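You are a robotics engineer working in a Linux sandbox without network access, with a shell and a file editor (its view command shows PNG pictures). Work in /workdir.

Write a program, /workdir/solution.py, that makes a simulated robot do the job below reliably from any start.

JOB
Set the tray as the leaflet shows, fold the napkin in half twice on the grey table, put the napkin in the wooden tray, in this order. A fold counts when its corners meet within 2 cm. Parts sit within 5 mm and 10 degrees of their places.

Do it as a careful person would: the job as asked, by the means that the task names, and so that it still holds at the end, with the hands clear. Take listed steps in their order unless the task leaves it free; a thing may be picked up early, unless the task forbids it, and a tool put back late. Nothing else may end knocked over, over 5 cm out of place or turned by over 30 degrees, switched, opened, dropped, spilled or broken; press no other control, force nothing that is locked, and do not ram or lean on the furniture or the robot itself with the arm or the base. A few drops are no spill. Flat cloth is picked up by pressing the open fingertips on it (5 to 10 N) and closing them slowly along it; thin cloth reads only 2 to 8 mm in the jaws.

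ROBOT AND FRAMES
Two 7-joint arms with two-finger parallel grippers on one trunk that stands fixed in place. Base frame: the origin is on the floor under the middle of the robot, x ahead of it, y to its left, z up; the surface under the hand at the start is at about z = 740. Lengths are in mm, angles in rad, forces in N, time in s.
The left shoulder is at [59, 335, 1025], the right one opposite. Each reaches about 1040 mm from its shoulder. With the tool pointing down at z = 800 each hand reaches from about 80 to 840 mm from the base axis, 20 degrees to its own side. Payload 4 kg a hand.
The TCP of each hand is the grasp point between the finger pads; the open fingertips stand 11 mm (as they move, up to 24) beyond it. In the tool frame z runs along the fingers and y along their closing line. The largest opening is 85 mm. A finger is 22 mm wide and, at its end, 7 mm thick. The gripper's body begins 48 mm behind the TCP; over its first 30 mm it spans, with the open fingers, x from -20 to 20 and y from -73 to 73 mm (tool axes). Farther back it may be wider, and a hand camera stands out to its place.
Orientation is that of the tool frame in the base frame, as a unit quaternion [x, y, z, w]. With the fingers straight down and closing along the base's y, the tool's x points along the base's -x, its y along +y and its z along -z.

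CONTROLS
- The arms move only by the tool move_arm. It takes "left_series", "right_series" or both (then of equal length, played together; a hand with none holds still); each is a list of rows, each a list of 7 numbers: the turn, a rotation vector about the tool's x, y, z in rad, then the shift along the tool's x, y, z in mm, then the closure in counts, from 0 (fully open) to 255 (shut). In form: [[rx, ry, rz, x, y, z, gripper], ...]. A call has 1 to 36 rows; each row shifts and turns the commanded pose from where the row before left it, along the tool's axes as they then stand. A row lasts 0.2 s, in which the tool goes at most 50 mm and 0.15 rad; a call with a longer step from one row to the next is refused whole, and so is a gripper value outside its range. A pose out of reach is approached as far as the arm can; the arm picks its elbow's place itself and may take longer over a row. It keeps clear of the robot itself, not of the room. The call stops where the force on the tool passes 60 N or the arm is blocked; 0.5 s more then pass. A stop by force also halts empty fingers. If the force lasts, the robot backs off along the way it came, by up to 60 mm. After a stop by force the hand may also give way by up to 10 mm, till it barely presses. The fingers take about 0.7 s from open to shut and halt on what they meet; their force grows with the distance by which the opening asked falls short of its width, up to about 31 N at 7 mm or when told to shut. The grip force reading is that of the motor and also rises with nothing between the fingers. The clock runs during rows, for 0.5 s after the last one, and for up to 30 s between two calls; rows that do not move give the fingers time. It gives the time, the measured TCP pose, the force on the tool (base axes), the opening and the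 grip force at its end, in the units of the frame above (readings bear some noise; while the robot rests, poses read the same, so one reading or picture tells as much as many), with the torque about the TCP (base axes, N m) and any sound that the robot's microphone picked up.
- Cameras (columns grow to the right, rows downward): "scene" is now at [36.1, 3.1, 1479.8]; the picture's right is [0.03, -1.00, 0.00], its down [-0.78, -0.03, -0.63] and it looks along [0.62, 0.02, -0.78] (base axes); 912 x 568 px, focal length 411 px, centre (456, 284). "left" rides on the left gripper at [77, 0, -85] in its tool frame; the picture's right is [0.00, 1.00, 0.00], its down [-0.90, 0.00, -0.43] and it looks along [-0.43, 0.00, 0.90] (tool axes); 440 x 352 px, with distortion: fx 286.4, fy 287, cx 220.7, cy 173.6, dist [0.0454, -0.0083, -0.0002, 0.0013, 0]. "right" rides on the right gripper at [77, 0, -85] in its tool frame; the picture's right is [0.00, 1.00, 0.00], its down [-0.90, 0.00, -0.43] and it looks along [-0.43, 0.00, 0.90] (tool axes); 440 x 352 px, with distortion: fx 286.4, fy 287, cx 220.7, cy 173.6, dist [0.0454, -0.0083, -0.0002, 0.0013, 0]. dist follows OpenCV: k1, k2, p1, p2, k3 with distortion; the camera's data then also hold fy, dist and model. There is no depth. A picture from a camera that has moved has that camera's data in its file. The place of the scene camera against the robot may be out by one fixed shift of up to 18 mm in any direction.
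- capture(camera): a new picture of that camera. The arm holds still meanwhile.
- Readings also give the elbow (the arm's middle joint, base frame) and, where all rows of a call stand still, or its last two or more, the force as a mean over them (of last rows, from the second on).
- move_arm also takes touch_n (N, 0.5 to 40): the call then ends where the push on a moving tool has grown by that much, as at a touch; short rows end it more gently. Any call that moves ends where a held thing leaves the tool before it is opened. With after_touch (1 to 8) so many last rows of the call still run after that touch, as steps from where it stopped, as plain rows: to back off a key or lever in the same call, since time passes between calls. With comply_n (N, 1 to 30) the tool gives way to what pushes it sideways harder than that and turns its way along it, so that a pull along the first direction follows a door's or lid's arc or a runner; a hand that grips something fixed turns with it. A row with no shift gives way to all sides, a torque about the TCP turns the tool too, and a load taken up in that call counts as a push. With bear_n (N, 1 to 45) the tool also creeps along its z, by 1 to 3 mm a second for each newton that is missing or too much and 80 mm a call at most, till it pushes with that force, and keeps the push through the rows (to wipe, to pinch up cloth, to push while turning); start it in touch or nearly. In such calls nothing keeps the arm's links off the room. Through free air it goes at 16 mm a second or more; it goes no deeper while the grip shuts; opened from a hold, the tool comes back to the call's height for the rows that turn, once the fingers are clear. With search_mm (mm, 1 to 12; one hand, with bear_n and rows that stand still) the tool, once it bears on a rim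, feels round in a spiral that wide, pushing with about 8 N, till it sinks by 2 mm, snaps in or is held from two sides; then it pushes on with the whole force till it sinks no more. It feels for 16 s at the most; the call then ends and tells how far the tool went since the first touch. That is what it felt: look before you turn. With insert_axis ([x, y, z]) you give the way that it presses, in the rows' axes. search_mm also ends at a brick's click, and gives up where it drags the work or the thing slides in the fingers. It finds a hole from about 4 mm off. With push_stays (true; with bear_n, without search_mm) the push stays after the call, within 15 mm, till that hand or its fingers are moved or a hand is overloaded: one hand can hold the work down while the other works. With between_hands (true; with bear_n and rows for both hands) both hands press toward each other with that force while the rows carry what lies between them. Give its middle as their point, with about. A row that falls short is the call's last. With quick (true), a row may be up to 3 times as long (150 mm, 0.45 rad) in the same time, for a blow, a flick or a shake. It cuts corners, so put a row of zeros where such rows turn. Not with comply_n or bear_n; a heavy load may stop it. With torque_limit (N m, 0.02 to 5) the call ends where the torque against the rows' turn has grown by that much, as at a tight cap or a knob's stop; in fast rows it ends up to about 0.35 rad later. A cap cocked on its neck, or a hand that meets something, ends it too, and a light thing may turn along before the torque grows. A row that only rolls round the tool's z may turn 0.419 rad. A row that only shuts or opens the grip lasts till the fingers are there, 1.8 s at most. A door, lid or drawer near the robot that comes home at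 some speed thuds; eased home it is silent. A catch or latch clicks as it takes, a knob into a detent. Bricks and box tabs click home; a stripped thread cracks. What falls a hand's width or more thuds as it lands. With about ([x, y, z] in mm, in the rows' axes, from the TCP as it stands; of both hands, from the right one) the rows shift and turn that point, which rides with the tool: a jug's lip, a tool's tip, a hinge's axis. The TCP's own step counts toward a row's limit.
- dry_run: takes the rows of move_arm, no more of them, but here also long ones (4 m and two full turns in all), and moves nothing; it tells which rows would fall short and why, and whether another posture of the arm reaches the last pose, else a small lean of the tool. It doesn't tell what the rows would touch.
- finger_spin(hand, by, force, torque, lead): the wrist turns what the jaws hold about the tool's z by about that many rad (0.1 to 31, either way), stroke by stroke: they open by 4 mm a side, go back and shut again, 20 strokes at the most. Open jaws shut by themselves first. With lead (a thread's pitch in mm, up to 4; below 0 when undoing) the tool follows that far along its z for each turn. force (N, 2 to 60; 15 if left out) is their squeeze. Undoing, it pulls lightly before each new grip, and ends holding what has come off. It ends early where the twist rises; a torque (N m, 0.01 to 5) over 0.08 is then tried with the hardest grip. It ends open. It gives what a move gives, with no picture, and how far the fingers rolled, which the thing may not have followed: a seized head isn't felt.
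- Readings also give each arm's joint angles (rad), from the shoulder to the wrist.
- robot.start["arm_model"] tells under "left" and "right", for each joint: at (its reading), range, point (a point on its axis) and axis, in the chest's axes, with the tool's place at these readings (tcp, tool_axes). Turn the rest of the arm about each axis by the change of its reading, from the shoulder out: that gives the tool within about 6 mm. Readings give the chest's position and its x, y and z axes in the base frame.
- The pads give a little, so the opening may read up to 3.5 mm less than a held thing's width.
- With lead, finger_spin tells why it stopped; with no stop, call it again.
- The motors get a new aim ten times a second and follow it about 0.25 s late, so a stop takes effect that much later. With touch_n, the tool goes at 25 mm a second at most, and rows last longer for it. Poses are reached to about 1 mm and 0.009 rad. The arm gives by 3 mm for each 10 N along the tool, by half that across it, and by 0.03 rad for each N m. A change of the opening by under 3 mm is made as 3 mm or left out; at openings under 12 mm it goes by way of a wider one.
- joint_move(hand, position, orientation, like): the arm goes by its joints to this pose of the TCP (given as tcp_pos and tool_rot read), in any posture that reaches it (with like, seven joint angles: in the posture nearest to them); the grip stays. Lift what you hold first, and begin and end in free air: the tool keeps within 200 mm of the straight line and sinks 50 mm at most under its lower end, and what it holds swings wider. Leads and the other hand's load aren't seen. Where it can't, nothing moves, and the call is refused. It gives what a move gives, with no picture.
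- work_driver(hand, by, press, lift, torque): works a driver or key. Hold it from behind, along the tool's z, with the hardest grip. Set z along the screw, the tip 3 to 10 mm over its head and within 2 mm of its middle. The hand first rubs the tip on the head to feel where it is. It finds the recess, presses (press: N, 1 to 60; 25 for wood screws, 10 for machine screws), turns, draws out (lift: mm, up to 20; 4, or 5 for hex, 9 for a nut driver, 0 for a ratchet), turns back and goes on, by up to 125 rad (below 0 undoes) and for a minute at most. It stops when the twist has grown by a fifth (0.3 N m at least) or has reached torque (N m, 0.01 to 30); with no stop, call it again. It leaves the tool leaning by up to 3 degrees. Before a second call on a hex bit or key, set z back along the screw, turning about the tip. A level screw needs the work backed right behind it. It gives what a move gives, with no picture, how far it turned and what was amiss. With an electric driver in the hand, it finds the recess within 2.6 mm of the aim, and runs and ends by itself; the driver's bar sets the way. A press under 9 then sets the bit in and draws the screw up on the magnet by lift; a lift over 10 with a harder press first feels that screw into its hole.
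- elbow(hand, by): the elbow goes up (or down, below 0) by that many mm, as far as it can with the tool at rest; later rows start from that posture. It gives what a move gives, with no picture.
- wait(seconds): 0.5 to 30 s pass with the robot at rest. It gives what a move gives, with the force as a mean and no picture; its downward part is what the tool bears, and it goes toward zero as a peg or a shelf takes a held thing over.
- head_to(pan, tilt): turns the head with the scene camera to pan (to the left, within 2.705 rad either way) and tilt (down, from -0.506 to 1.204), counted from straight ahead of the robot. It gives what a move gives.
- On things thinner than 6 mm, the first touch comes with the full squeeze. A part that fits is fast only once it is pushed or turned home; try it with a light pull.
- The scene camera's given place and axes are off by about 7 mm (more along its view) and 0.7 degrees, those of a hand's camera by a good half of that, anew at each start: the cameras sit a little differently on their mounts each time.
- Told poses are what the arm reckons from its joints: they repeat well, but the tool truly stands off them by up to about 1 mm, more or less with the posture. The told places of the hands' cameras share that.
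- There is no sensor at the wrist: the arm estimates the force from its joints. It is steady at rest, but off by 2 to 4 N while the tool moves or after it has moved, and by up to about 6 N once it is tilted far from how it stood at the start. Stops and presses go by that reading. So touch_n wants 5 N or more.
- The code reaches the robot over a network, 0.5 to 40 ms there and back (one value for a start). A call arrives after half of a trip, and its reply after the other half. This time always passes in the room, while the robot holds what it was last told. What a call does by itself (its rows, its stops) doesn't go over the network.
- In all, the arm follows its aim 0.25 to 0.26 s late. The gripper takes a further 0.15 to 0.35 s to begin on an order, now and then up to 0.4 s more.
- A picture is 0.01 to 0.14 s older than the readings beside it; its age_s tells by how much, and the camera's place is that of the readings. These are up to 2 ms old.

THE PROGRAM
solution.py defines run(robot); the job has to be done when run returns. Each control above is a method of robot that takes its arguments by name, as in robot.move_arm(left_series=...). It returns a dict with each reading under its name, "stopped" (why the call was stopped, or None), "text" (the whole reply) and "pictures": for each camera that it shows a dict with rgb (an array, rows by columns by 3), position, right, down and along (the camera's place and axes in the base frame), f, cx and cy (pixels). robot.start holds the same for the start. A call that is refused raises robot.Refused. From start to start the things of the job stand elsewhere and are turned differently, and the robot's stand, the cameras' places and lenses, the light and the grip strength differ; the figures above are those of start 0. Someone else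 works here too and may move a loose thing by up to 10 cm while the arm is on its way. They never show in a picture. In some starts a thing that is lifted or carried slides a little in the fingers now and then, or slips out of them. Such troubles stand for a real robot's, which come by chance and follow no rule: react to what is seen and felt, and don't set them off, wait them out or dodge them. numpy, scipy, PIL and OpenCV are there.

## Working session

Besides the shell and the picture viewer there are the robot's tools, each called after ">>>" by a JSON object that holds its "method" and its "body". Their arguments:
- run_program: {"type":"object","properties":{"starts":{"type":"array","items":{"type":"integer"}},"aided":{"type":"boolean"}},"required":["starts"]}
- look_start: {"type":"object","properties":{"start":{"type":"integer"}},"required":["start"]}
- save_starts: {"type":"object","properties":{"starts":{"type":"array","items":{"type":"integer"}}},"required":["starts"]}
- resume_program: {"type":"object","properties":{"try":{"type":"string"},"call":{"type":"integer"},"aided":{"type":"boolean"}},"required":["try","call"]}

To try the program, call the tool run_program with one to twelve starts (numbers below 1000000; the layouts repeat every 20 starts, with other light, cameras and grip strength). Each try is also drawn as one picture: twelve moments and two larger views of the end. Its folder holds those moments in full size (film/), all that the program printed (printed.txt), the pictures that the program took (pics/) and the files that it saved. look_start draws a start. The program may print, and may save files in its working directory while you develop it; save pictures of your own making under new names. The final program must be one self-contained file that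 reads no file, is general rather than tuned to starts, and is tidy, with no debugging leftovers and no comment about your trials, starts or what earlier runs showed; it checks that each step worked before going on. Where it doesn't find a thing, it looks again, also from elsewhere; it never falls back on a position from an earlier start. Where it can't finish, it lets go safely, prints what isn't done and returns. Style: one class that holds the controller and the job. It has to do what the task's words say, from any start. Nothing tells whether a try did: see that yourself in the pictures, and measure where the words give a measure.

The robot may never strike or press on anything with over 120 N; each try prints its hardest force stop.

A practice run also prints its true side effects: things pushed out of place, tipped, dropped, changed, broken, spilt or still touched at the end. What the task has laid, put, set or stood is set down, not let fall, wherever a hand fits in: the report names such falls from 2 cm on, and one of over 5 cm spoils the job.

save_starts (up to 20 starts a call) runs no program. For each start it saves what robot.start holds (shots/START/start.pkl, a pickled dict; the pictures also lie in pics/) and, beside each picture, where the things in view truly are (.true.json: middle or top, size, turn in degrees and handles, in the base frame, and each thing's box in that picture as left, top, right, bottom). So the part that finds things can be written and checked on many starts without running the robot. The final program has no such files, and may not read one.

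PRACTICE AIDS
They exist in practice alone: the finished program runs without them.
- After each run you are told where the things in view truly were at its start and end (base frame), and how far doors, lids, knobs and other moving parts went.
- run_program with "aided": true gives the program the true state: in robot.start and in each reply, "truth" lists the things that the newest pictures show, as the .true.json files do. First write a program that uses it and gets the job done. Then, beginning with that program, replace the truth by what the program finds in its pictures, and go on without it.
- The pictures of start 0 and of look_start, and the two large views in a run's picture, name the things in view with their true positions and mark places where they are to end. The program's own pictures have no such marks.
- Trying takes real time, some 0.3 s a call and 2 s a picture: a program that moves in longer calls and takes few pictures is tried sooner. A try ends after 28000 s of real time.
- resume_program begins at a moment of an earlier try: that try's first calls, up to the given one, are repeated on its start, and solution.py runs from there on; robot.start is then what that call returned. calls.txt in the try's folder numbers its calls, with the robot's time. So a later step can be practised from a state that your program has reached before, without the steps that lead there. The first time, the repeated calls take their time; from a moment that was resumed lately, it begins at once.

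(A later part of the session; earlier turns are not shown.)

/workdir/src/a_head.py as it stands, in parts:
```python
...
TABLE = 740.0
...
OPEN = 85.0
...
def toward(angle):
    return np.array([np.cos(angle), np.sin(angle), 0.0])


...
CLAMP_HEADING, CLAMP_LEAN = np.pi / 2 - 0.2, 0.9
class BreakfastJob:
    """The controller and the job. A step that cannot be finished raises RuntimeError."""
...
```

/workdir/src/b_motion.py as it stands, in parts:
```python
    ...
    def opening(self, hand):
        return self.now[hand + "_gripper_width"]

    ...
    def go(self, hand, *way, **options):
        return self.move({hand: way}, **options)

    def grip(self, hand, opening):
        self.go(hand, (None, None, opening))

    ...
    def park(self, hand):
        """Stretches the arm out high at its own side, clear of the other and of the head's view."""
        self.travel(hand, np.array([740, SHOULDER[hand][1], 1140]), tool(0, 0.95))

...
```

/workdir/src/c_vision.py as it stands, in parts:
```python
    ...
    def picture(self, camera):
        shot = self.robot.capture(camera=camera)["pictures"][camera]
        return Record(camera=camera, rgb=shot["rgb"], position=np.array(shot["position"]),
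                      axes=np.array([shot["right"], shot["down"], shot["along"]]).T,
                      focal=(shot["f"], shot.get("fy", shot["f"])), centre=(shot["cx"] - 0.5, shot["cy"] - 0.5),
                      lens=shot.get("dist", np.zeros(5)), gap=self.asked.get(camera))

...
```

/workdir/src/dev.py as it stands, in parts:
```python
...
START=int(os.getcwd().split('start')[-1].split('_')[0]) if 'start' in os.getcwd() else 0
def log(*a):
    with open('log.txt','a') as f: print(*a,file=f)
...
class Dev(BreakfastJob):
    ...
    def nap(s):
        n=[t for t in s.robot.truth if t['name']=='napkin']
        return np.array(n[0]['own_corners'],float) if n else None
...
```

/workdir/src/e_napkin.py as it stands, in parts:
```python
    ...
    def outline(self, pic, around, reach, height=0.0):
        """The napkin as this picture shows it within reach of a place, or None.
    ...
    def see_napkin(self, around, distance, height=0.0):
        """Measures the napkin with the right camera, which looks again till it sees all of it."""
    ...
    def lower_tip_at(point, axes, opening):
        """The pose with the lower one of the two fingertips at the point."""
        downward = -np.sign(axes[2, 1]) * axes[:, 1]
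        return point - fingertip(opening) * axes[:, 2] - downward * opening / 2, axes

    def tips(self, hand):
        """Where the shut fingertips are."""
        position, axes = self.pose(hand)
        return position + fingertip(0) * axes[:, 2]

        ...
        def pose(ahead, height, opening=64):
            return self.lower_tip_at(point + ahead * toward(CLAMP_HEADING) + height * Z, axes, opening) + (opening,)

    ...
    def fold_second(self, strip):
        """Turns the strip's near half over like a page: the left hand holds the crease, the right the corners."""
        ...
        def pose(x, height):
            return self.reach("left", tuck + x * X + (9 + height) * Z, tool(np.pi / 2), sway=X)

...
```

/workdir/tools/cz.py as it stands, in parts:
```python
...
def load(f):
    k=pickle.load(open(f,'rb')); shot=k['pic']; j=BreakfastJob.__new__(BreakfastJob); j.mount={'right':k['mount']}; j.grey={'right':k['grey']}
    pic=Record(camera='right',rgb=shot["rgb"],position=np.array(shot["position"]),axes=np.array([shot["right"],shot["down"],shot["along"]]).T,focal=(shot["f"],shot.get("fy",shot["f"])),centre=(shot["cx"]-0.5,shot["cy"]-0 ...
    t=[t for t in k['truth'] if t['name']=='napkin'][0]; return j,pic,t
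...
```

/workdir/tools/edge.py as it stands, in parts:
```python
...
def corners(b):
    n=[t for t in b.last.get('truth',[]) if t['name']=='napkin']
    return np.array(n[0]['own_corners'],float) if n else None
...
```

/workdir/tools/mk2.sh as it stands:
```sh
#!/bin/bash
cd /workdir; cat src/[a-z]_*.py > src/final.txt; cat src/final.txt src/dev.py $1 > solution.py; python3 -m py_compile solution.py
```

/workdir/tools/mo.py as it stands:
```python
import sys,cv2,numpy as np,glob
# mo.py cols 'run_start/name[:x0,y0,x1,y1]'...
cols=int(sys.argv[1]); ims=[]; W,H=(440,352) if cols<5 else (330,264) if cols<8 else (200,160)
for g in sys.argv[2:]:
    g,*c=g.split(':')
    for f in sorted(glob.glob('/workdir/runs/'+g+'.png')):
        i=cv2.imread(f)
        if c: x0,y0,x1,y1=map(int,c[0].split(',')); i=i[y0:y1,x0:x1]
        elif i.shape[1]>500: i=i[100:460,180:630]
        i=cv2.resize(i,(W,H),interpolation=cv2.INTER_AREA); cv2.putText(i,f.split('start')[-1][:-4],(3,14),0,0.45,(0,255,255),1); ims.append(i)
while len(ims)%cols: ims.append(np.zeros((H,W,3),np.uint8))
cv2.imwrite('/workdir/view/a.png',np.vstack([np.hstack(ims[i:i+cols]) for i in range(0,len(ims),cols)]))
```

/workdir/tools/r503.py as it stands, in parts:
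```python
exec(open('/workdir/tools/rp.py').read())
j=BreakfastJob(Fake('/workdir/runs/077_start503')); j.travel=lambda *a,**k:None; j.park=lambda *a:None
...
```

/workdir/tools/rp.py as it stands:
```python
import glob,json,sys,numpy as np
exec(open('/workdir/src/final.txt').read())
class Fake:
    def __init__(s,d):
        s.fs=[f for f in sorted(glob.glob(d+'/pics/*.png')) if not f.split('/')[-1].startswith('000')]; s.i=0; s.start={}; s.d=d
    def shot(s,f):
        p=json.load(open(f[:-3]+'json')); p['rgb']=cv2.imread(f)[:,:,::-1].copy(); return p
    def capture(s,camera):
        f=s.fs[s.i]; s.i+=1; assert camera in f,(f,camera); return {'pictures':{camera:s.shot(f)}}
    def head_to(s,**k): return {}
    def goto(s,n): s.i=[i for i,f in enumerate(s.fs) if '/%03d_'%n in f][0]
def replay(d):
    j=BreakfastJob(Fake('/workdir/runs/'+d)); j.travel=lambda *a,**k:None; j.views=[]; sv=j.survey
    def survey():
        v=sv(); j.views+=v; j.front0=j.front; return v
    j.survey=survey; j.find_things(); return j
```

View /workdir/view/a.png

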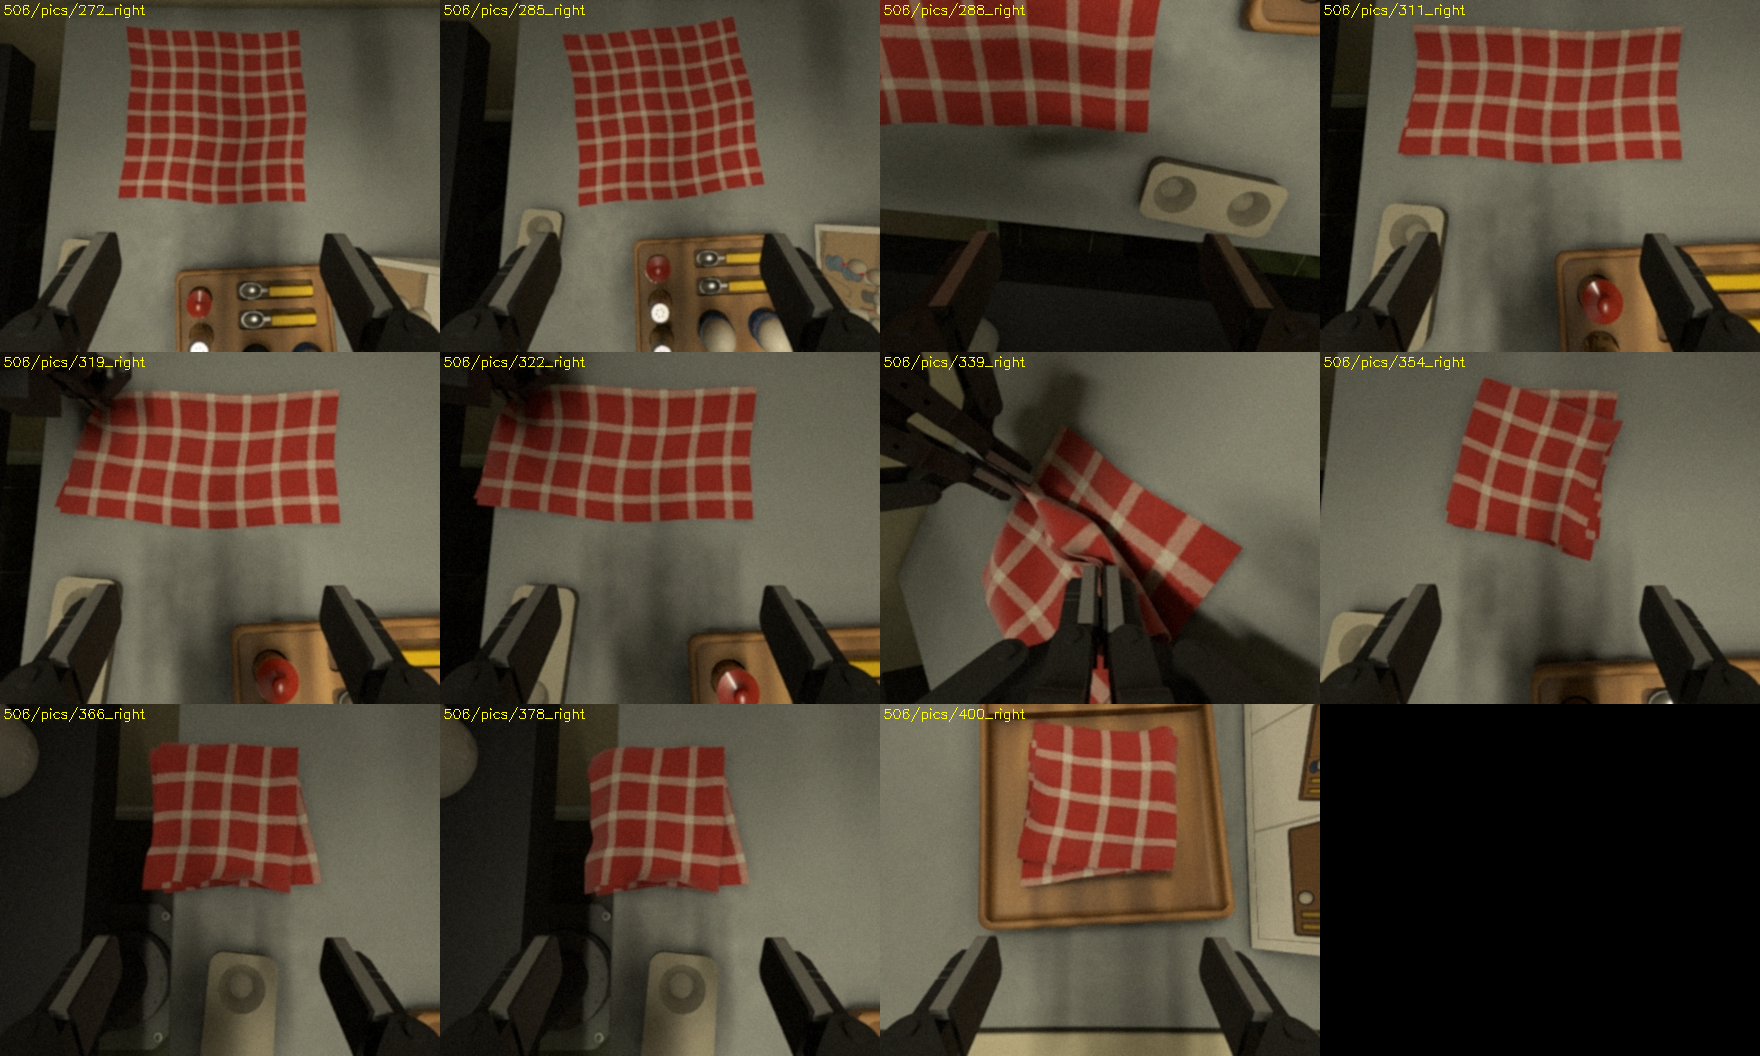

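```bash
cd /workdir && cat > tools/state.py <<'E'
exec(open('/workdir/tools/rp.py').read())
import pickle
BreakfastJob.park=lambda *a:None
for d in sys.argv[1:]:
    j=replay(d); pickle.dump(dict(mount=j.mount,grey=j.grey,front=j.front,tray=j.tray,holder=j.holder),open('/workdir/exp/state%s.pkl'%d.split('start')[1],'wb')); print(d,j.front,j.holder.at,j.tray.at)
E
git -C . status >/dev/null 2>&1; tools/mk2.sh; python3 tools/state.py 077_start506
cat > exp/r1.py <<'E'
def trace(s,t):
    s.robot.capture(camera='right'); K=s.nap(); c=s.tips('right'); l=s.tips('left')
    log('T',t,'p%d'%(s.robot.k-1),'R',c.round(),'dir',s.pose('right')[1][:,2].round(2),'y',s.pose('right')[1][:,1].round(2),'L',l.round(),'K',K is not None and K.round().astype(int).tolist())
def follow(s,stages,step):
    for st in stages:
        BreakfastJob.follow(s,[st],step)
        if len(st)==2: trace(s,'stage')
def far_side(s,strip):
    r=BreakfastJob.far_side(s,strip); log('far',r,strip.corners.round().tolist()); return r
def smooth_tuck(s): BreakfastJob.smooth_tuck(s); trace(s,'tuck')
def unclamp(s,*way):
    start, axes = s.tips("right"), s.pose("right")[1]
    s.go("right", s.lower_tip_at(start, axes, 14), (None, None, 14)); trace(s,'open')
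    for shift in way: s.go("right", s.lower_tip_at(start + shift, axes, 14), step=9); trace(s,'out')
    s.grip("right", OPEN)
Dev.follow=follow; Dev.far_side=far_side; Dev.smooth_tuck=smooth_tuck; Dev.unclamp=unclamp
def main(s):
    s.__dict__.update(pickle.load(open('/workdir/exp/state%d.pkl'%START,'rb'))); s.robot.quiet=1
    strip=s.outline(s.picture('right'),np.array([s.front+190,330,TABLE]),320); log(strip.corners.round().tolist(),s.nap().tolist())
    s.fold_second(strip); around = s.tips("left") * (X + Y) + np.array([-100, -60, TABLE]); s.park('left'); s.see_napkin(around,280)
AWAY=False
E
tools/mk2.sh exp/r1.py
```

```text
Traceback (most recent call last):
  File "/workdir/tools/state.py", line 5, in <module>
    j=replay(d); pickle.dump(dict(mount=j.mount,grey=j.grey,front=j.front,tray=j.tray,holder=j.holder),open('/workdir/exp/state%s.pkl'%d.split('start')[1],'wb')); print(d,j.front,j.holder.at,j.tray.at)
  File "<string>", line 16, in replay
  File "<string>", line 944, in find_things
  File "<string>", line 616, in find_parts
TypeError: replay.<locals>.survey() takes 0 positional arguments but 1 was given
```

>>> {"method": "resume_program", "body": {"try": "077_start506", "call": 272, "aided": true}}

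```text
start 506: the program ran to its end; ended at 534 s after 0 calls; force stops 0; side effects: none; picture: runs/078_start506/film.png
truly, at the start (base frame, mm): breakfast tray middle [580.0, -93.0, 751.0], turned 93.0 degrees; egg cup middle [398.0, -15.0, 758.0], turned 114.0 degrees; boiled egg middle [313.0, 108.0, 772.0], turned 85.0 degrees; egg cup middle [374.0, -98.0, 758.0], turned 99.0 degrees; boiled egg middle [306.0, 34.0, 772.0], turned 85.0 degrees; egg spoon middle [320.0, -165.0, 748.0], turned -84.0 degrees; egg spoon middle [323.0, -381.0, 748.0], turned 171.0 degrees; salt pot middle [334.0, -277.0, 768.0], turned -170.0 degrees; pepper pot middle [419.0, -211.0, 768.0], turned -90.0 degrees; mustard pot middle [393.0, -312.0, 757.0], turned 60.0 degrees; mustard lid middle [308.0, 180.0, 754.0], turned -77.0 degrees; napkin middle [512.0, 347.0, 740.0], its own corners [[354.0, 503.0, 741.0], [357.0, 200.0, 741.0], [661.0, 197.0, 741.0], [658.0, 500.0, 741.0]], 100% lying open; grey table top [597.0, 84.0, 740.0], turned 90.0 degrees; wooden tray top [584.0, -173.0, 748.0], turned 93.0 degrees; breakfast leaflet middle [827.0, -98.0, 873.0], turned -92.0 degrees; pulp holder middle [310.0, 71.0, 749.0], turned 85.0 degrees
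truly, at the end (base frame, mm): breakfast tray middle [580.0, -93.0, 751.0], turned 93.0 degrees; egg cup middle [574.0, -30.0, 770.0], turned 105.0 degrees; boiled egg middle [647.0, -28.0, 796.0], turned 49.0 degrees; egg cup middle [647.0, -27.0, 770.0], turned 87.0 degrees; boiled egg middle [574.0, -30.0, 796.0], turned 59.0 degrees; egg spoon middle [609.0, 27.0, 760.0], turned 93.0 degrees; egg spoon middle [606.0, 66.0, 760.0], turned 92.0 degrees; salt pot middle [499.0, -47.0, 780.0], turned -127.0 degrees; pepper pot middle [496.0, 3.0, 780.0], turned -47.0 degrees; mustard pot middle [494.0, 52.0, 769.0], turned 103.0 degrees; mustard lid middle [494.0, 53.0, 793.0], turned -94.0 degrees; napkin middle [445.0, 263.0, 742.0], its own corners [[285.0, 193.0, 741.0], [292.0, 191.0, 742.0], [595.0, 188.0, 742.0], [589.0, 192.0, 741.0]], 53% lying open; grey table top [597.0, 84.0, 740.0], turned 90.0 degrees; wooden tray top [584.0, -173.0, 748.0], turned 93.0 degrees; pulp holder middle [309.0, 71.0, 749.0], turned 85.0 degrees; breakfast leaflet middle [827.0, -98.0, 873.0], turned -92.0 degrees
```

```bash
cd /workdir && sed -i 's/def survey():/def survey(*a):/; s/v=sv();/v=sv(*a);/' tools/rp.py && python3 tools/state.py 077_start506
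```

```text
077_start506 250.0 [309.2203565   71.47343287 740.        ] [579.32626332 -93.31559645 740.        ]
```

>>> {"method": "resume_program", "body": {"try": "077_start506", "call": 272, "aided": true}}

```text
start 506: the program ran to its end; ended at 615 s after 55 calls; force stops 0; side effects: none; picture: runs/079_start506/film.png
truly, at the start (base frame, mm): breakfast tray middle [580.0, -93.0, 751.0], turned 93.0 degrees; egg cup middle [398.0, -15.0, 758.0], turned 114.0 degrees; boiled egg middle [313.0, 108.0, 772.0], turned 85.0 degrees; egg cup middle [374.0, -98.0, 758.0], turned 99.0 degrees; boiled egg middle [306.0, 34.0, 772.0], turned 85.0 degrees; egg spoon middle [320.0, -165.0, 748.0], turned -84.0 degrees; egg spoon middle [323.0, -381.0, 748.0], turned 171.0 degrees; salt pot middle [334.0, -277.0, 768.0], turned -170.0 degrees; pepper pot middle [419.0, -211.0, 768.0], turned -90.0 degrees; mustard pot middle [393.0, -312.0, 757.0], turned 60.0 degrees; mustard lid middle [308.0, 180.0, 754.0], turned -77.0 degrees; napkin middle [512.0, 347.0, 740.0], its own corners [[354.0, 503.0, 741.0], [357.0, 200.0, 741.0], [661.0, 197.0, 741.0], [658.0, 500.0, 741.0]], 100% lying open; grey table top [597.0, 84.0, 740.0], turned 90.0 degrees; wooden tray top [584.0, -173.0, 748.0], turned 93.0 degrees; breakfast leaflet middle [827.0, -98.0, 873.0], turned -92.0 degrees; pulp holder middle [310.0, 71.0, 749.0], turned 85.0 degrees
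truly, at the end (base frame, mm): breakfast tray middle [580.0, -93.0, 751.0], turned 93.0 degrees; egg cup middle [574.0, -30.0, 770.0], turned 105.0 degrees; boiled egg middle [647.0, -28.0, 796.0], turned 49.0 degrees; egg cup middle [647.0, -27.0, 770.0], turned 87.0 degrees; boiled egg middle [574.0, -30.0, 796.0], turned 59.0 degrees; egg spoon middle [609.0, 27.0, 760.0], turned 93.0 degrees; egg spoon middle [606.0, 66.0, 760.0], turned 92.0 degrees; salt pot middle [499.0, -47.0, 780.0], turned -127.0 degrees; pepper pot middle [496.0, 3.0, 780.0], turned -47.0 degrees; mustard pot middle [494.0, 52.0, 769.0], turned 103.0 degrees; mustard lid middle [494.0, 53.0, 793.0], turned -94.0 degrees; napkin middle [462.0, 292.0, 745.0], its own corners [[515.0, 212.0, 743.0], [508.0, 212.0, 743.0], [522.0, 206.0, 742.0], [518.0, 211.0, 741.0]], 27% lying open; grey table top [597.0, 84.0, 740.0], turned 90.0 degrees; wooden tray top [584.0, -173.0, 748.0], turned 93.0 degrees; pulp holder middle [309.0, 71.0, 749.0], turned 85.0 degrees; breakfast leaflet middle [827.0, -98.0, 873.0], turned -92.0 degrees
```

```bash
cd /workdir; grep -v '^EY' runs/079_start506/log.txt
```

```text
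[[286.0, 192.0, 740.0], [295.0, 338.0, 740.0], [603.0, 337.0, 740.0], [594.0, 187.0, 740.0]] [[285.0, 193.0, 741.0], [292.0, 191.0, 742.0], [595.0, 188.0, 742.0], [589.0, 192.0, 741.0]]
N pinch True 4.8
N p1 f1 [182 271] 0.01 [309 290 143 150]  m6,7
N p2 f1 [132 292] 0.03 [310 287 147 150]  m6,6
N clamp True 1.9 [  5 -32  -1 -32]
T stage p4 R [244. 249. 781.] dir [ 0.15  0.77 -0.62] y [0.37 0.54 0.76] L [265. 352. 774.] K [[235, 227, 801], [240, 225, 801], [528, 219, 742], [523, 223, 741]]
T stage p5 R [295. 249. 840.] dir [ 0.15  0.77 -0.62] y [0.77 0.3  0.56] L [311. 352. 825.] K [[287, 228, 862], [292, 224, 859], [529, 220, 742], [524, 224, 741]]
T stage p6 R [353. 249. 865.] dir [ 0.16  0.77 -0.62] y [ 0.98 -0.03  0.22] L [361. 352. 845.] K [[347, 228, 889], [349, 223, 883], [530, 220, 742], [525, 224, 741]]
T stage p7 R [402. 249. 855.] dir [ 0.15  0.77 -0.62] y [ 0.93 -0.33 -0.18] L [415. 351. 838.] K [[399, 228, 879], [397, 223, 873], [529, 220, 742], [525, 224, 741]]
T stage p8 R [443. 254. 815.] dir [ 0.16  0.77 -0.62] y [ 0.69 -0.53 -0.48] L [450. 358. 804.] K [[442, 233, 839], [436, 229, 833], [529, 220, 742], [524, 224, 741]]
T stage p9 R [478. 254. 775.] dir [ 0.15  0.77 -0.62] y [ 0.49 -0.61 -0.62] L [485. 358. 770.] K [[479, 231, 798], [471, 229, 793], [528, 215, 742], [523, 220, 741]]
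far (array([527.63380524, 215.29024236, 740.        ]), np.float64(6.100263448988585)) [[220.0, 215.0, 740.0], [246.0, 360.0, 740.0], [532.0, 371.0, 740.0], [530.0, 220.0, 740.0]]
T stage p11 R [500. 249. 757.] dir [ 0.15  0.77 -0.62] y [ 0.31 -0.63 -0.71] L [503. 353. 752.] K [[501, 226, 779], [492, 225, 775], [523, 207, 742], [519, 213, 741]]
T tuck p12 R [502. 247. 755.] dir [ 0.16  0.77 -0.62] y [ 0.3  -0.64 -0.71] L [567. 354. 748.] K [[504, 224, 778], [494, 222, 774], [522, 206, 742], [518, 211, 741]]
T open p13 R [499. 252. 761.] dir [ 0.15  0.77 -0.62] y [ 0.3  -0.64 -0.71] L [567. 354. 749.] K [[506, 224, 780], [493, 224, 776], [522, 206, 742], [518, 211, 741]]
T out p14 R [492. 209. 765.] dir [ 0.16  0.77 -0.62] y [ 0.3  -0.64 -0.71] L [567. 354. 749.] K [[515, 212, 743], [508, 212, 743], [522, 206, 742], [518, 211, 741]]
T out p15 R [489. 197. 831.] dir [ 0.15  0.77 -0.62] y [ 0.3  -0.64 -0.71] L [567. 354. 749.] K [[515, 212, 743], [508, 212, 743], [522, 206, 742], [518, 211, 741]]
N p16 f2 [212 296] -0.18 [151 153 167 156]  M15 AB-8,4
real 324 clock 614.9 calls 55
```

```bash
cd /workdir && python3 tools/mo.py 4 077_start506/pics/339_right 077_start506/pics/354_right 079_start506/p009 079_start506/p010 079_start506/p011 079_start506/p012 079_start506/p014 079_start506/p016; nproc; uptime
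```

```text
2
 16:02:59 up 19:05,  0 users,  load average: 0.01, 0.06, 0.19
```

View /workdir/view/a.png

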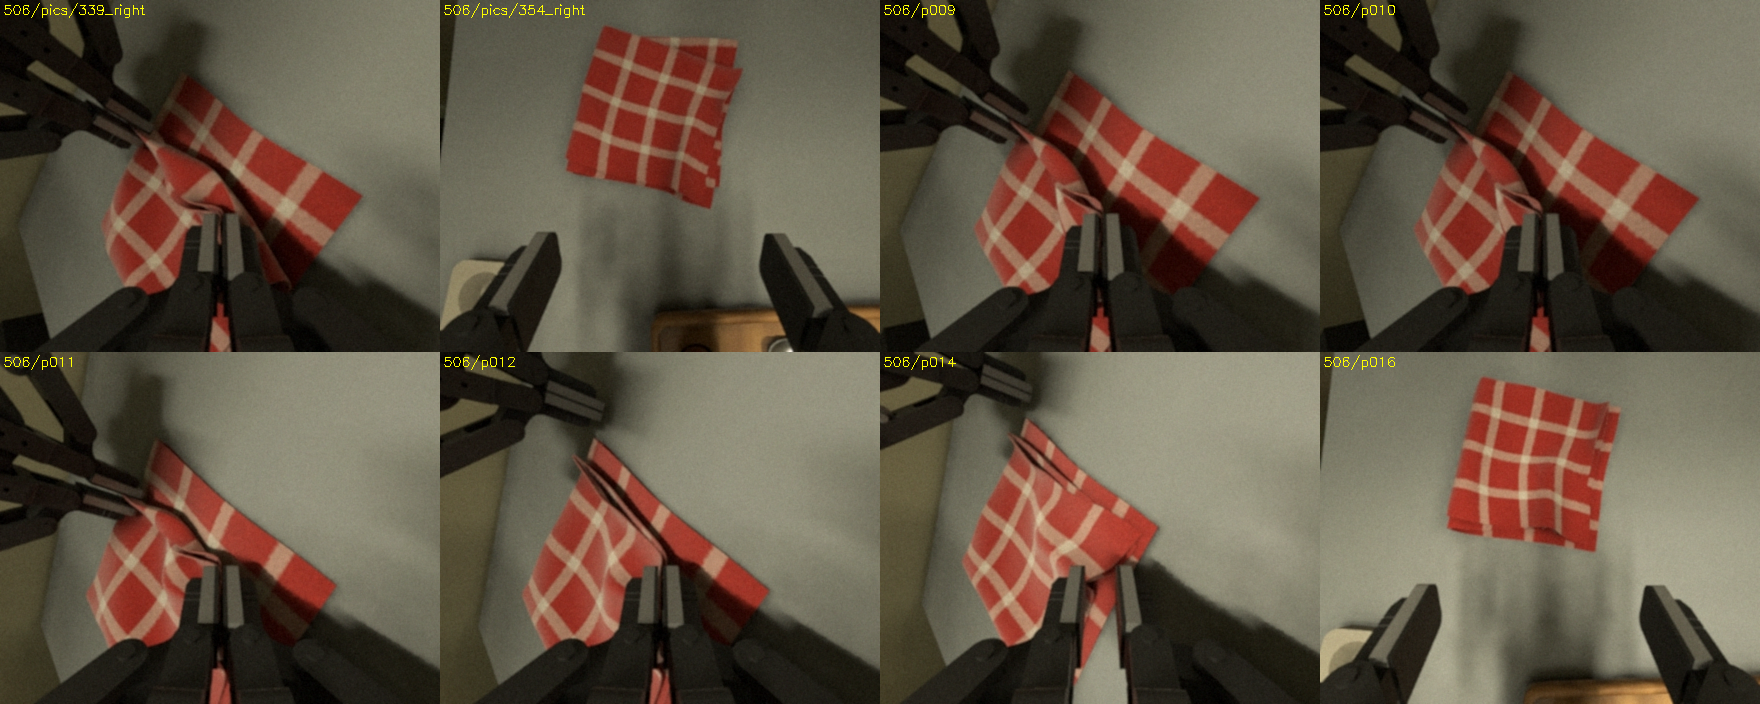

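```bash
cd /workdir && cat > exp/r2.py <<'E'
def main(s):
    s.__dict__.update(pickle.load(open('/workdir/exp/state%d.pkl'%START,'rb'))); s.robot.quiet=1; s.asked=dict(left=0,right=0)
    log('open',s.opening('right'),s.opening('left')); trace(s,'now'); s.robot.capture(camera='left'); s.robot.capture(camera='scene')
    s.smooth_tuck(); log('open',s.opening('right'))
    s.unclamp(4 * Z - 43 * toward(CLAMP_HEADING), 70 * Z - 55 * toward(CLAMP_HEADING))
E
tools/mk2.sh "exp/r1.py exp/r2.py"
```

```text
(no output)
```

>>> {"method": "resume_program", "body": {"try": "077_start506", "call": 302, "aided": true}}

```text
start 506: the program ran to its end; ended at 601 s after 14 calls; force stops 0; side effects: none; picture: runs/080_start506/film.png
truly, at the start (base frame, mm): breakfast tray middle [580.0, -93.0, 751.0], turned 93.0 degrees; egg cup middle [398.0, -15.0, 758.0], turned 114.0 degrees; boiled egg middle [313.0, 108.0, 772.0], turned 85.0 degrees; egg cup middle [374.0, -98.0, 758.0], turned 99.0 degrees; boiled egg middle [306.0, 34.0, 772.0], turned 85.0 degrees; egg spoon middle [320.0, -165.0, 748.0], turned -84.0 degrees; egg spoon middle [323.0, -381.0, 748.0], turned 171.0 degrees; salt pot middle [334.0, -277.0, 768.0], turned -170.0 degrees; pepper pot middle [419.0, -211.0, 768.0], turned -90.0 degrees; mustard pot middle [393.0, -312.0, 757.0], turned 60.0 degrees; mustard lid middle [308.0, 180.0, 754.0], turned -77.0 degrees; napkin middle [512.0, 347.0, 740.0], its own corners [[354.0, 503.0, 741.0], [357.0, 200.0, 741.0], [661.0, 197.0, 741.0], [658.0, 500.0, 741.0]], 100% lying open; grey table top [597.0, 84.0, 740.0], turned 90.0 degrees; wooden tray top [584.0, -173.0, 748.0], turned 93.0 degrees; breakfast leaflet middle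 [827.0, -98.0, 873.0], turned -92.0 degrees; pulp holder middle [310.0, 71.0, 749.0], turned 85.0 degrees
truly, at the end (base frame, mm): breakfast tray middle [580.0, -93.0, 751.0], turned 93.0 degrees; egg cup middle [574.0, -30.0, 770.0], turned 105.0 degrees; boiled egg middle [574.0, -30.0, 796.0], turned 59.0 degrees; salt pot middle [499.0, -47.0, 780.0], turned -127.0 degrees; pepper pot middle [496.0, 3.0, 780.0], turned -47.0 degrees; mustard pot middle [494.0, 52.0, 769.0], turned 103.0 degrees; mustard lid middle [494.0, 53.0, 793.0], turned -94.0 degrees; napkin middle [459.0, 279.0, 744.0], its own corners [[505.0, 188.0, 743.0], [511.0, 182.0, 741.0], [520.0, 203.0, 741.0], [515.0, 208.0, 741.0]], 28% lying open; wooden tray top [584.0, -173.0, 748.0], turned 93.0 degrees; pulp holder middle [309.0, 71.0, 749.0], turned 85.0 degrees; breakfast leaflet middle [827.0, -98.0, 873.0], turned -92.0 degrees
```

```bash
cd /workdir; grep -v '^EY' runs/080_start506/log.txt; python3 tools/mo.py 4 080_start506/p00{0,1,3,4,5,6}; grep -h "N clamp" runs/07[0-6]_*/log.txt | awk '{print $4}' | sort -n | uniq -c | tr '\n' ' '
```

```text
open 1.9 3.7
T now p0 R [496. 244. 758.] dir [ 0.15  0.77 -0.62] y [ 0.31 -0.64 -0.71] L [498. 339. 752.] K [[503, 227, 776], [488, 219, 776], [525, 210, 742], [519, 214, 741]]
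T tuck p3 R [496. 243. 757.] dir [ 0.15  0.77 -0.62] y [ 0.3  -0.64 -0.71] L [563. 339. 749.] K [[502, 226, 776], [488, 218, 776], [524, 208, 742], [519, 213, 741]]
open 1.9
T open p4 R [493. 247. 763.] dir [ 0.15  0.77 -0.62] y [ 0.3  -0.64 -0.71] L [563. 339. 749.] K [[490, 227, 784], [475, 225, 779], [523, 206, 742], [518, 211, 741]]
T out p5 R [485. 205. 767.] dir [ 0.15  0.77 -0.62] y [ 0.31 -0.64 -0.71] L [563. 339. 749.] K [[501, 194, 774], [494, 191, 775], [520, 203, 742], [515, 208, 741]]
T out p6 R [482. 194. 832.] dir [ 0.15  0.77 -0.62] y [ 0.3  -0.64 -0.71] L [563. 339. 749.] K [[505, 188, 743], [511, 182, 741], [520, 203, 741], [515, 208, 741]]
real 66 clock 600.7 calls 14
      4 1.9      12 2.0       6 2.1       2 2.3       2 2.8       1 2.9       3 3.1       2 3.2       1 3.3       1 3.6       1 4.0       1 4.4 
```

View /workdir/view/a.png

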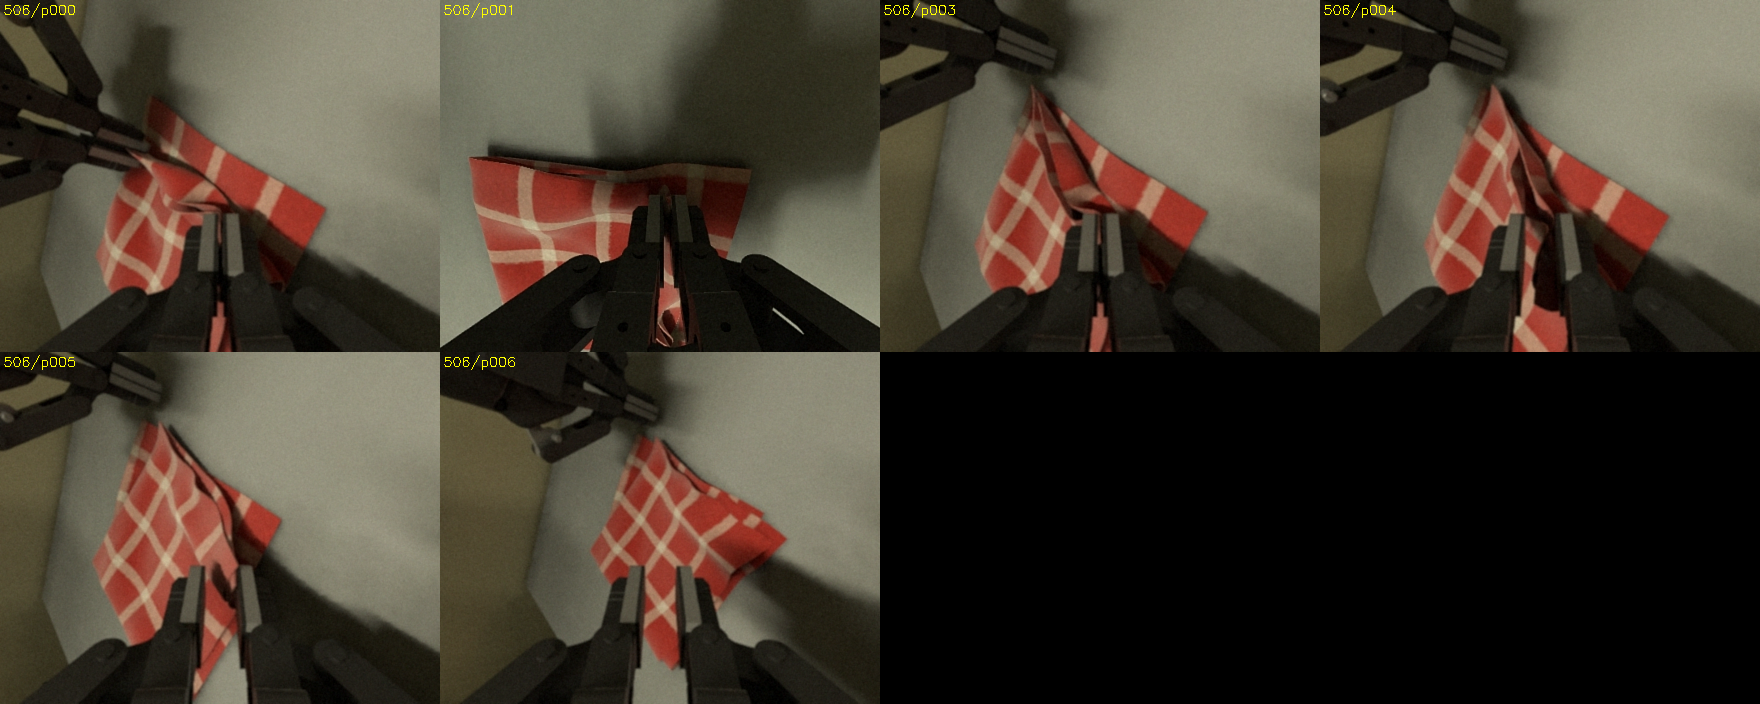

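```bash
cd /workdir && cat > exp/r3.py <<'E'
def unclamp(s,*way):
    start, axes = s.tips("right"), s.pose("right")[1]; W=34
    s.go("right", s.lower_tip_at(start, axes, 14), (None, None, 14), (*s.lower_tip_at(start, axes, W), W, 4), (None,None,None,2)); trace(s,'open')
    for shift in way: s.go("right", s.lower_tip_at(start + shift, axes, W), step=9); trace(s,'out')
    s.grip("right", OPEN)
Dev.unclamp=unclamp
E
tools/mk2.sh "exp/r1.py exp/r2.py exp/r3.py"; grep -h "K tuck" runs/076_*/log.txt; python3 tools/cz.py 075
```

```text
K tuck p13 Lr 131 Ll 145 yaw -0.24 B-clamp [  9. -37.] A-B [-11.  14.  34.]
K tuck p13 Lr 133 Ll 138 yaw -0.28 B-clamp [ 10. -48.] A-B [-15.  24.  30.]
K tuck p13 Lr 154 Ll 118 yaw -0.75 B-clamp [ 11. -44.] A-B [-16.  22.  34.]
K tuck p13 Lr 140 Ll 148 yaw -0.21 B-clamp [ 17. -36.] A-B [-19.  12.  35.]
K tuck p12 Lr 135 Ll 142 yaw -0.32 B-clamp [ 14. -42.] A-B [-16.  20.  34.]
K tuck p21 Lr 131 Ll 155 yaw 0.12 B-clamp [ 16. -28.] A-B [-17.   6.  35.]
K tuck p12 Lr 145 Ll 149 yaw -0.12 B-clamp [ 20. -34.] A-B [-24.   9.  34.]
K tuck p14 Lr 132 Ll 146 yaw -0.29 B-clamp [ 15. -41.] A-B [-17.  18.  36.]
K tuck p13 Lr 134 Ll 140 yaw -0.30 B-clamp [ 10. -39.] A-B [-12.  16.  32.]
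K tuck p14 Lr 137 Ll 152 yaw -0.14 B-clamp [  1. -35.] A-B [-4. 12. 36.]
K tuck p22 Lr 130 Ll 154 yaw 0.07 B-clamp [ 12. -32.] A-B [-12.   9.  34.]
K tuck p21 Lr 130 Ll 145 yaw -0.11 B-clamp [ 19. -39.] A-B [-21.  16.  32.]
075 224 M 8 a  3,  5 c  6 | M 9 a  2,  5 c  8 | M 5 a  1, -1 c 15
075 229 M21 a 13,  5 c -1 | M 9 a -3,  2 c  2 | M12 a -7, -2 c  5
075 230 M17 a-13,  4 c -2 | M22 a-18,  5 c -2 | M23 a-19,  4 c -2
075 253 M 7 a  4,  4 c  8 | M 6 a  2,  4 c 10 | M 6 a  0, -3 c 14
075 254 M12 a  9,  7 c  8 | M11 a  7,  7 c 11 | M 7 a  4,  2 c 14
075 256 M23 a -1, 16 c 32 | M22 a -1, 16 c 32 | M15 a  1, 13 c -2
075 260 M17 a 11, -1 c  9 | M10 a  3, -2 c 14 | M 9 a  1, -8 c 22
075 262 M17 a 10,  2 c  6 | M 7 a  1,  0 c  8 | M 7 a -2, -5 c 14
075 265 M16 a  8,  1 c  0 | M14 a-11, -2 c  2 | M16 a-11, -6 c  4
075 266 M17 a 11, -2 c  6 | M 9 a  0, -4 c 11 | M11 a -2, -9 c 18
075 273 M 7 a -1,  1 c  0 | M10 a -3,  3 c  2 | M10 a -4, -3 c  9
075 413 M10 a -2,  6 c -3 | M11 a -5,  5 c -1 | M 7 a -3,  4 c  2
mean [14.4  4.3  3.9  5.7 11.7 -2.1  3.1  8.2 10.6 -3.4 -1.1  9.4] 
sd [5.1 7.2 4.5 9.1 5.1 6.6 5.1 8.8 5.  6.1 5.8 7.8]
[10.96  0.77 -0.98] 2.7
```

>>> {"method": "resume_program", "body": {"try": "077_start506", "call": 302, "aided": true}}

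```text
start 506: the program ran to its end; ended at 602 s after 14 calls; force stops 0; side effects: none; picture: runs/081_start506/film.png
truly, at the start (base frame, mm): breakfast tray middle [580.0, -93.0, 751.0], turned 93.0 degrees; egg cup middle [398.0, -15.0, 758.0], turned 114.0 degrees; boiled egg middle [313.0, 108.0, 772.0], turned 85.0 degrees; egg cup middle [374.0, -98.0, 758.0], turned 99.0 degrees; boiled egg middle [306.0, 34.0, 772.0], turned 85.0 degrees; egg spoon middle [320.0, -165.0, 748.0], turned -84.0 degrees; egg spoon middle [323.0, -381.0, 748.0], turned 171.0 degrees; salt pot middle [334.0, -277.0, 768.0], turned -170.0 degrees; pepper pot middle [419.0, -211.0, 768.0], turned -90.0 degrees; mustard pot middle [393.0, -312.0, 757.0], turned 60.0 degrees; mustard lid middle [308.0, 180.0, 754.0], turned -77.0 degrees; napkin middle [512.0, 347.0, 740.0], its own corners [[354.0, 503.0, 741.0], [357.0, 200.0, 741.0], [661.0, 197.0, 741.0], [658.0, 500.0, 741.0]], 100% lying open; grey table top [597.0, 84.0, 740.0], turned 90.0 degrees; wooden tray top [584.0, -173.0, 748.0], turned 93.0 degrees; breakfast leaflet middle [827.0, -98.0, 873.0], turned -92.0 degrees; pulp holder middle [310.0, 71.0, 749.0], turned 85.0 degrees
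truly, at the end (base frame, mm): breakfast tray middle [580.0, -93.0, 751.0], turned 93.0 degrees; egg cup middle [574.0, -30.0, 770.0], turned 105.0 degrees; boiled egg middle [574.0, -30.0, 796.0], turned 59.0 degrees; egg spoon middle [609.0, 27.0, 760.0], turned 93.0 degrees; salt pot middle [499.0, -47.0, 780.0], turned -127.0 degrees; pepper pot middle [496.0, 3.0, 780.0], turned -47.0 degrees; mustard pot middle [494.0, 52.0, 769.0], turned 103.0 degrees; mustard lid middle [494.0, 53.0, 793.0], turned -94.0 degrees; napkin middle [459.0, 278.0, 744.0], its own corners [[507.0, 187.0, 749.0], [509.0, 185.0, 747.0], [520.0, 203.0, 742.0], [515.0, 208.0, 741.0]], 28% lying open; wooden tray top [584.0, -173.0, 748.0], turned 93.0 degrees; pulp holder middle [309.0, 71.0, 749.0], turned 85.0 degrees; breakfast leaflet middle [827.0, -98.0, 873.0], turned -92.0 degrees
```

```bash
cd /workdir; grep -v '^EY' runs/081_start506/log.txt; python3 tools/mo.py 4 081_start506/p00{3,4,5,6}
```

```text
open 1.9 3.7
T now p0 R [496. 244. 758.] dir [ 0.15  0.77 -0.62] y [ 0.31 -0.64 -0.71] L [498. 339. 752.] K [[503, 227, 776], [488, 219, 776], [525, 210, 742], [519, 214, 741]]
T tuck p3 R [496. 243. 757.] dir [ 0.15  0.77 -0.62] y [ 0.3  -0.64 -0.71] L [563. 339. 748.] K [[502, 226, 776], [488, 218, 776], [524, 208, 742], [519, 213, 741]]
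open 1.9
T open p4 R [491. 255. 769.] dir [ 0.15  0.77 -0.62] y [ 0.3  -0.64 -0.71] L [563. 340. 749.] K [[492, 232, 786], [478, 229, 779], [522, 205, 742], [517, 210, 741]]
T out p5 R [481. 212. 773.] dir [ 0.15  0.77 -0.62] y [ 0.3  -0.64 -0.71] L [563. 340. 749.] K [[496, 196, 778], [483, 193, 775], [520, 203, 742], [515, 208, 741]]
T out p6 R [480. 201. 838.] dir [ 0.15  0.77 -0.62] y [ 0.3  -0.64 -0.71] L [563. 340. 749.] K [[507, 187, 749], [509, 185, 747], [520, 203, 742], [515, 208, 741]]
real 74 clock 601.9 calls 14
```

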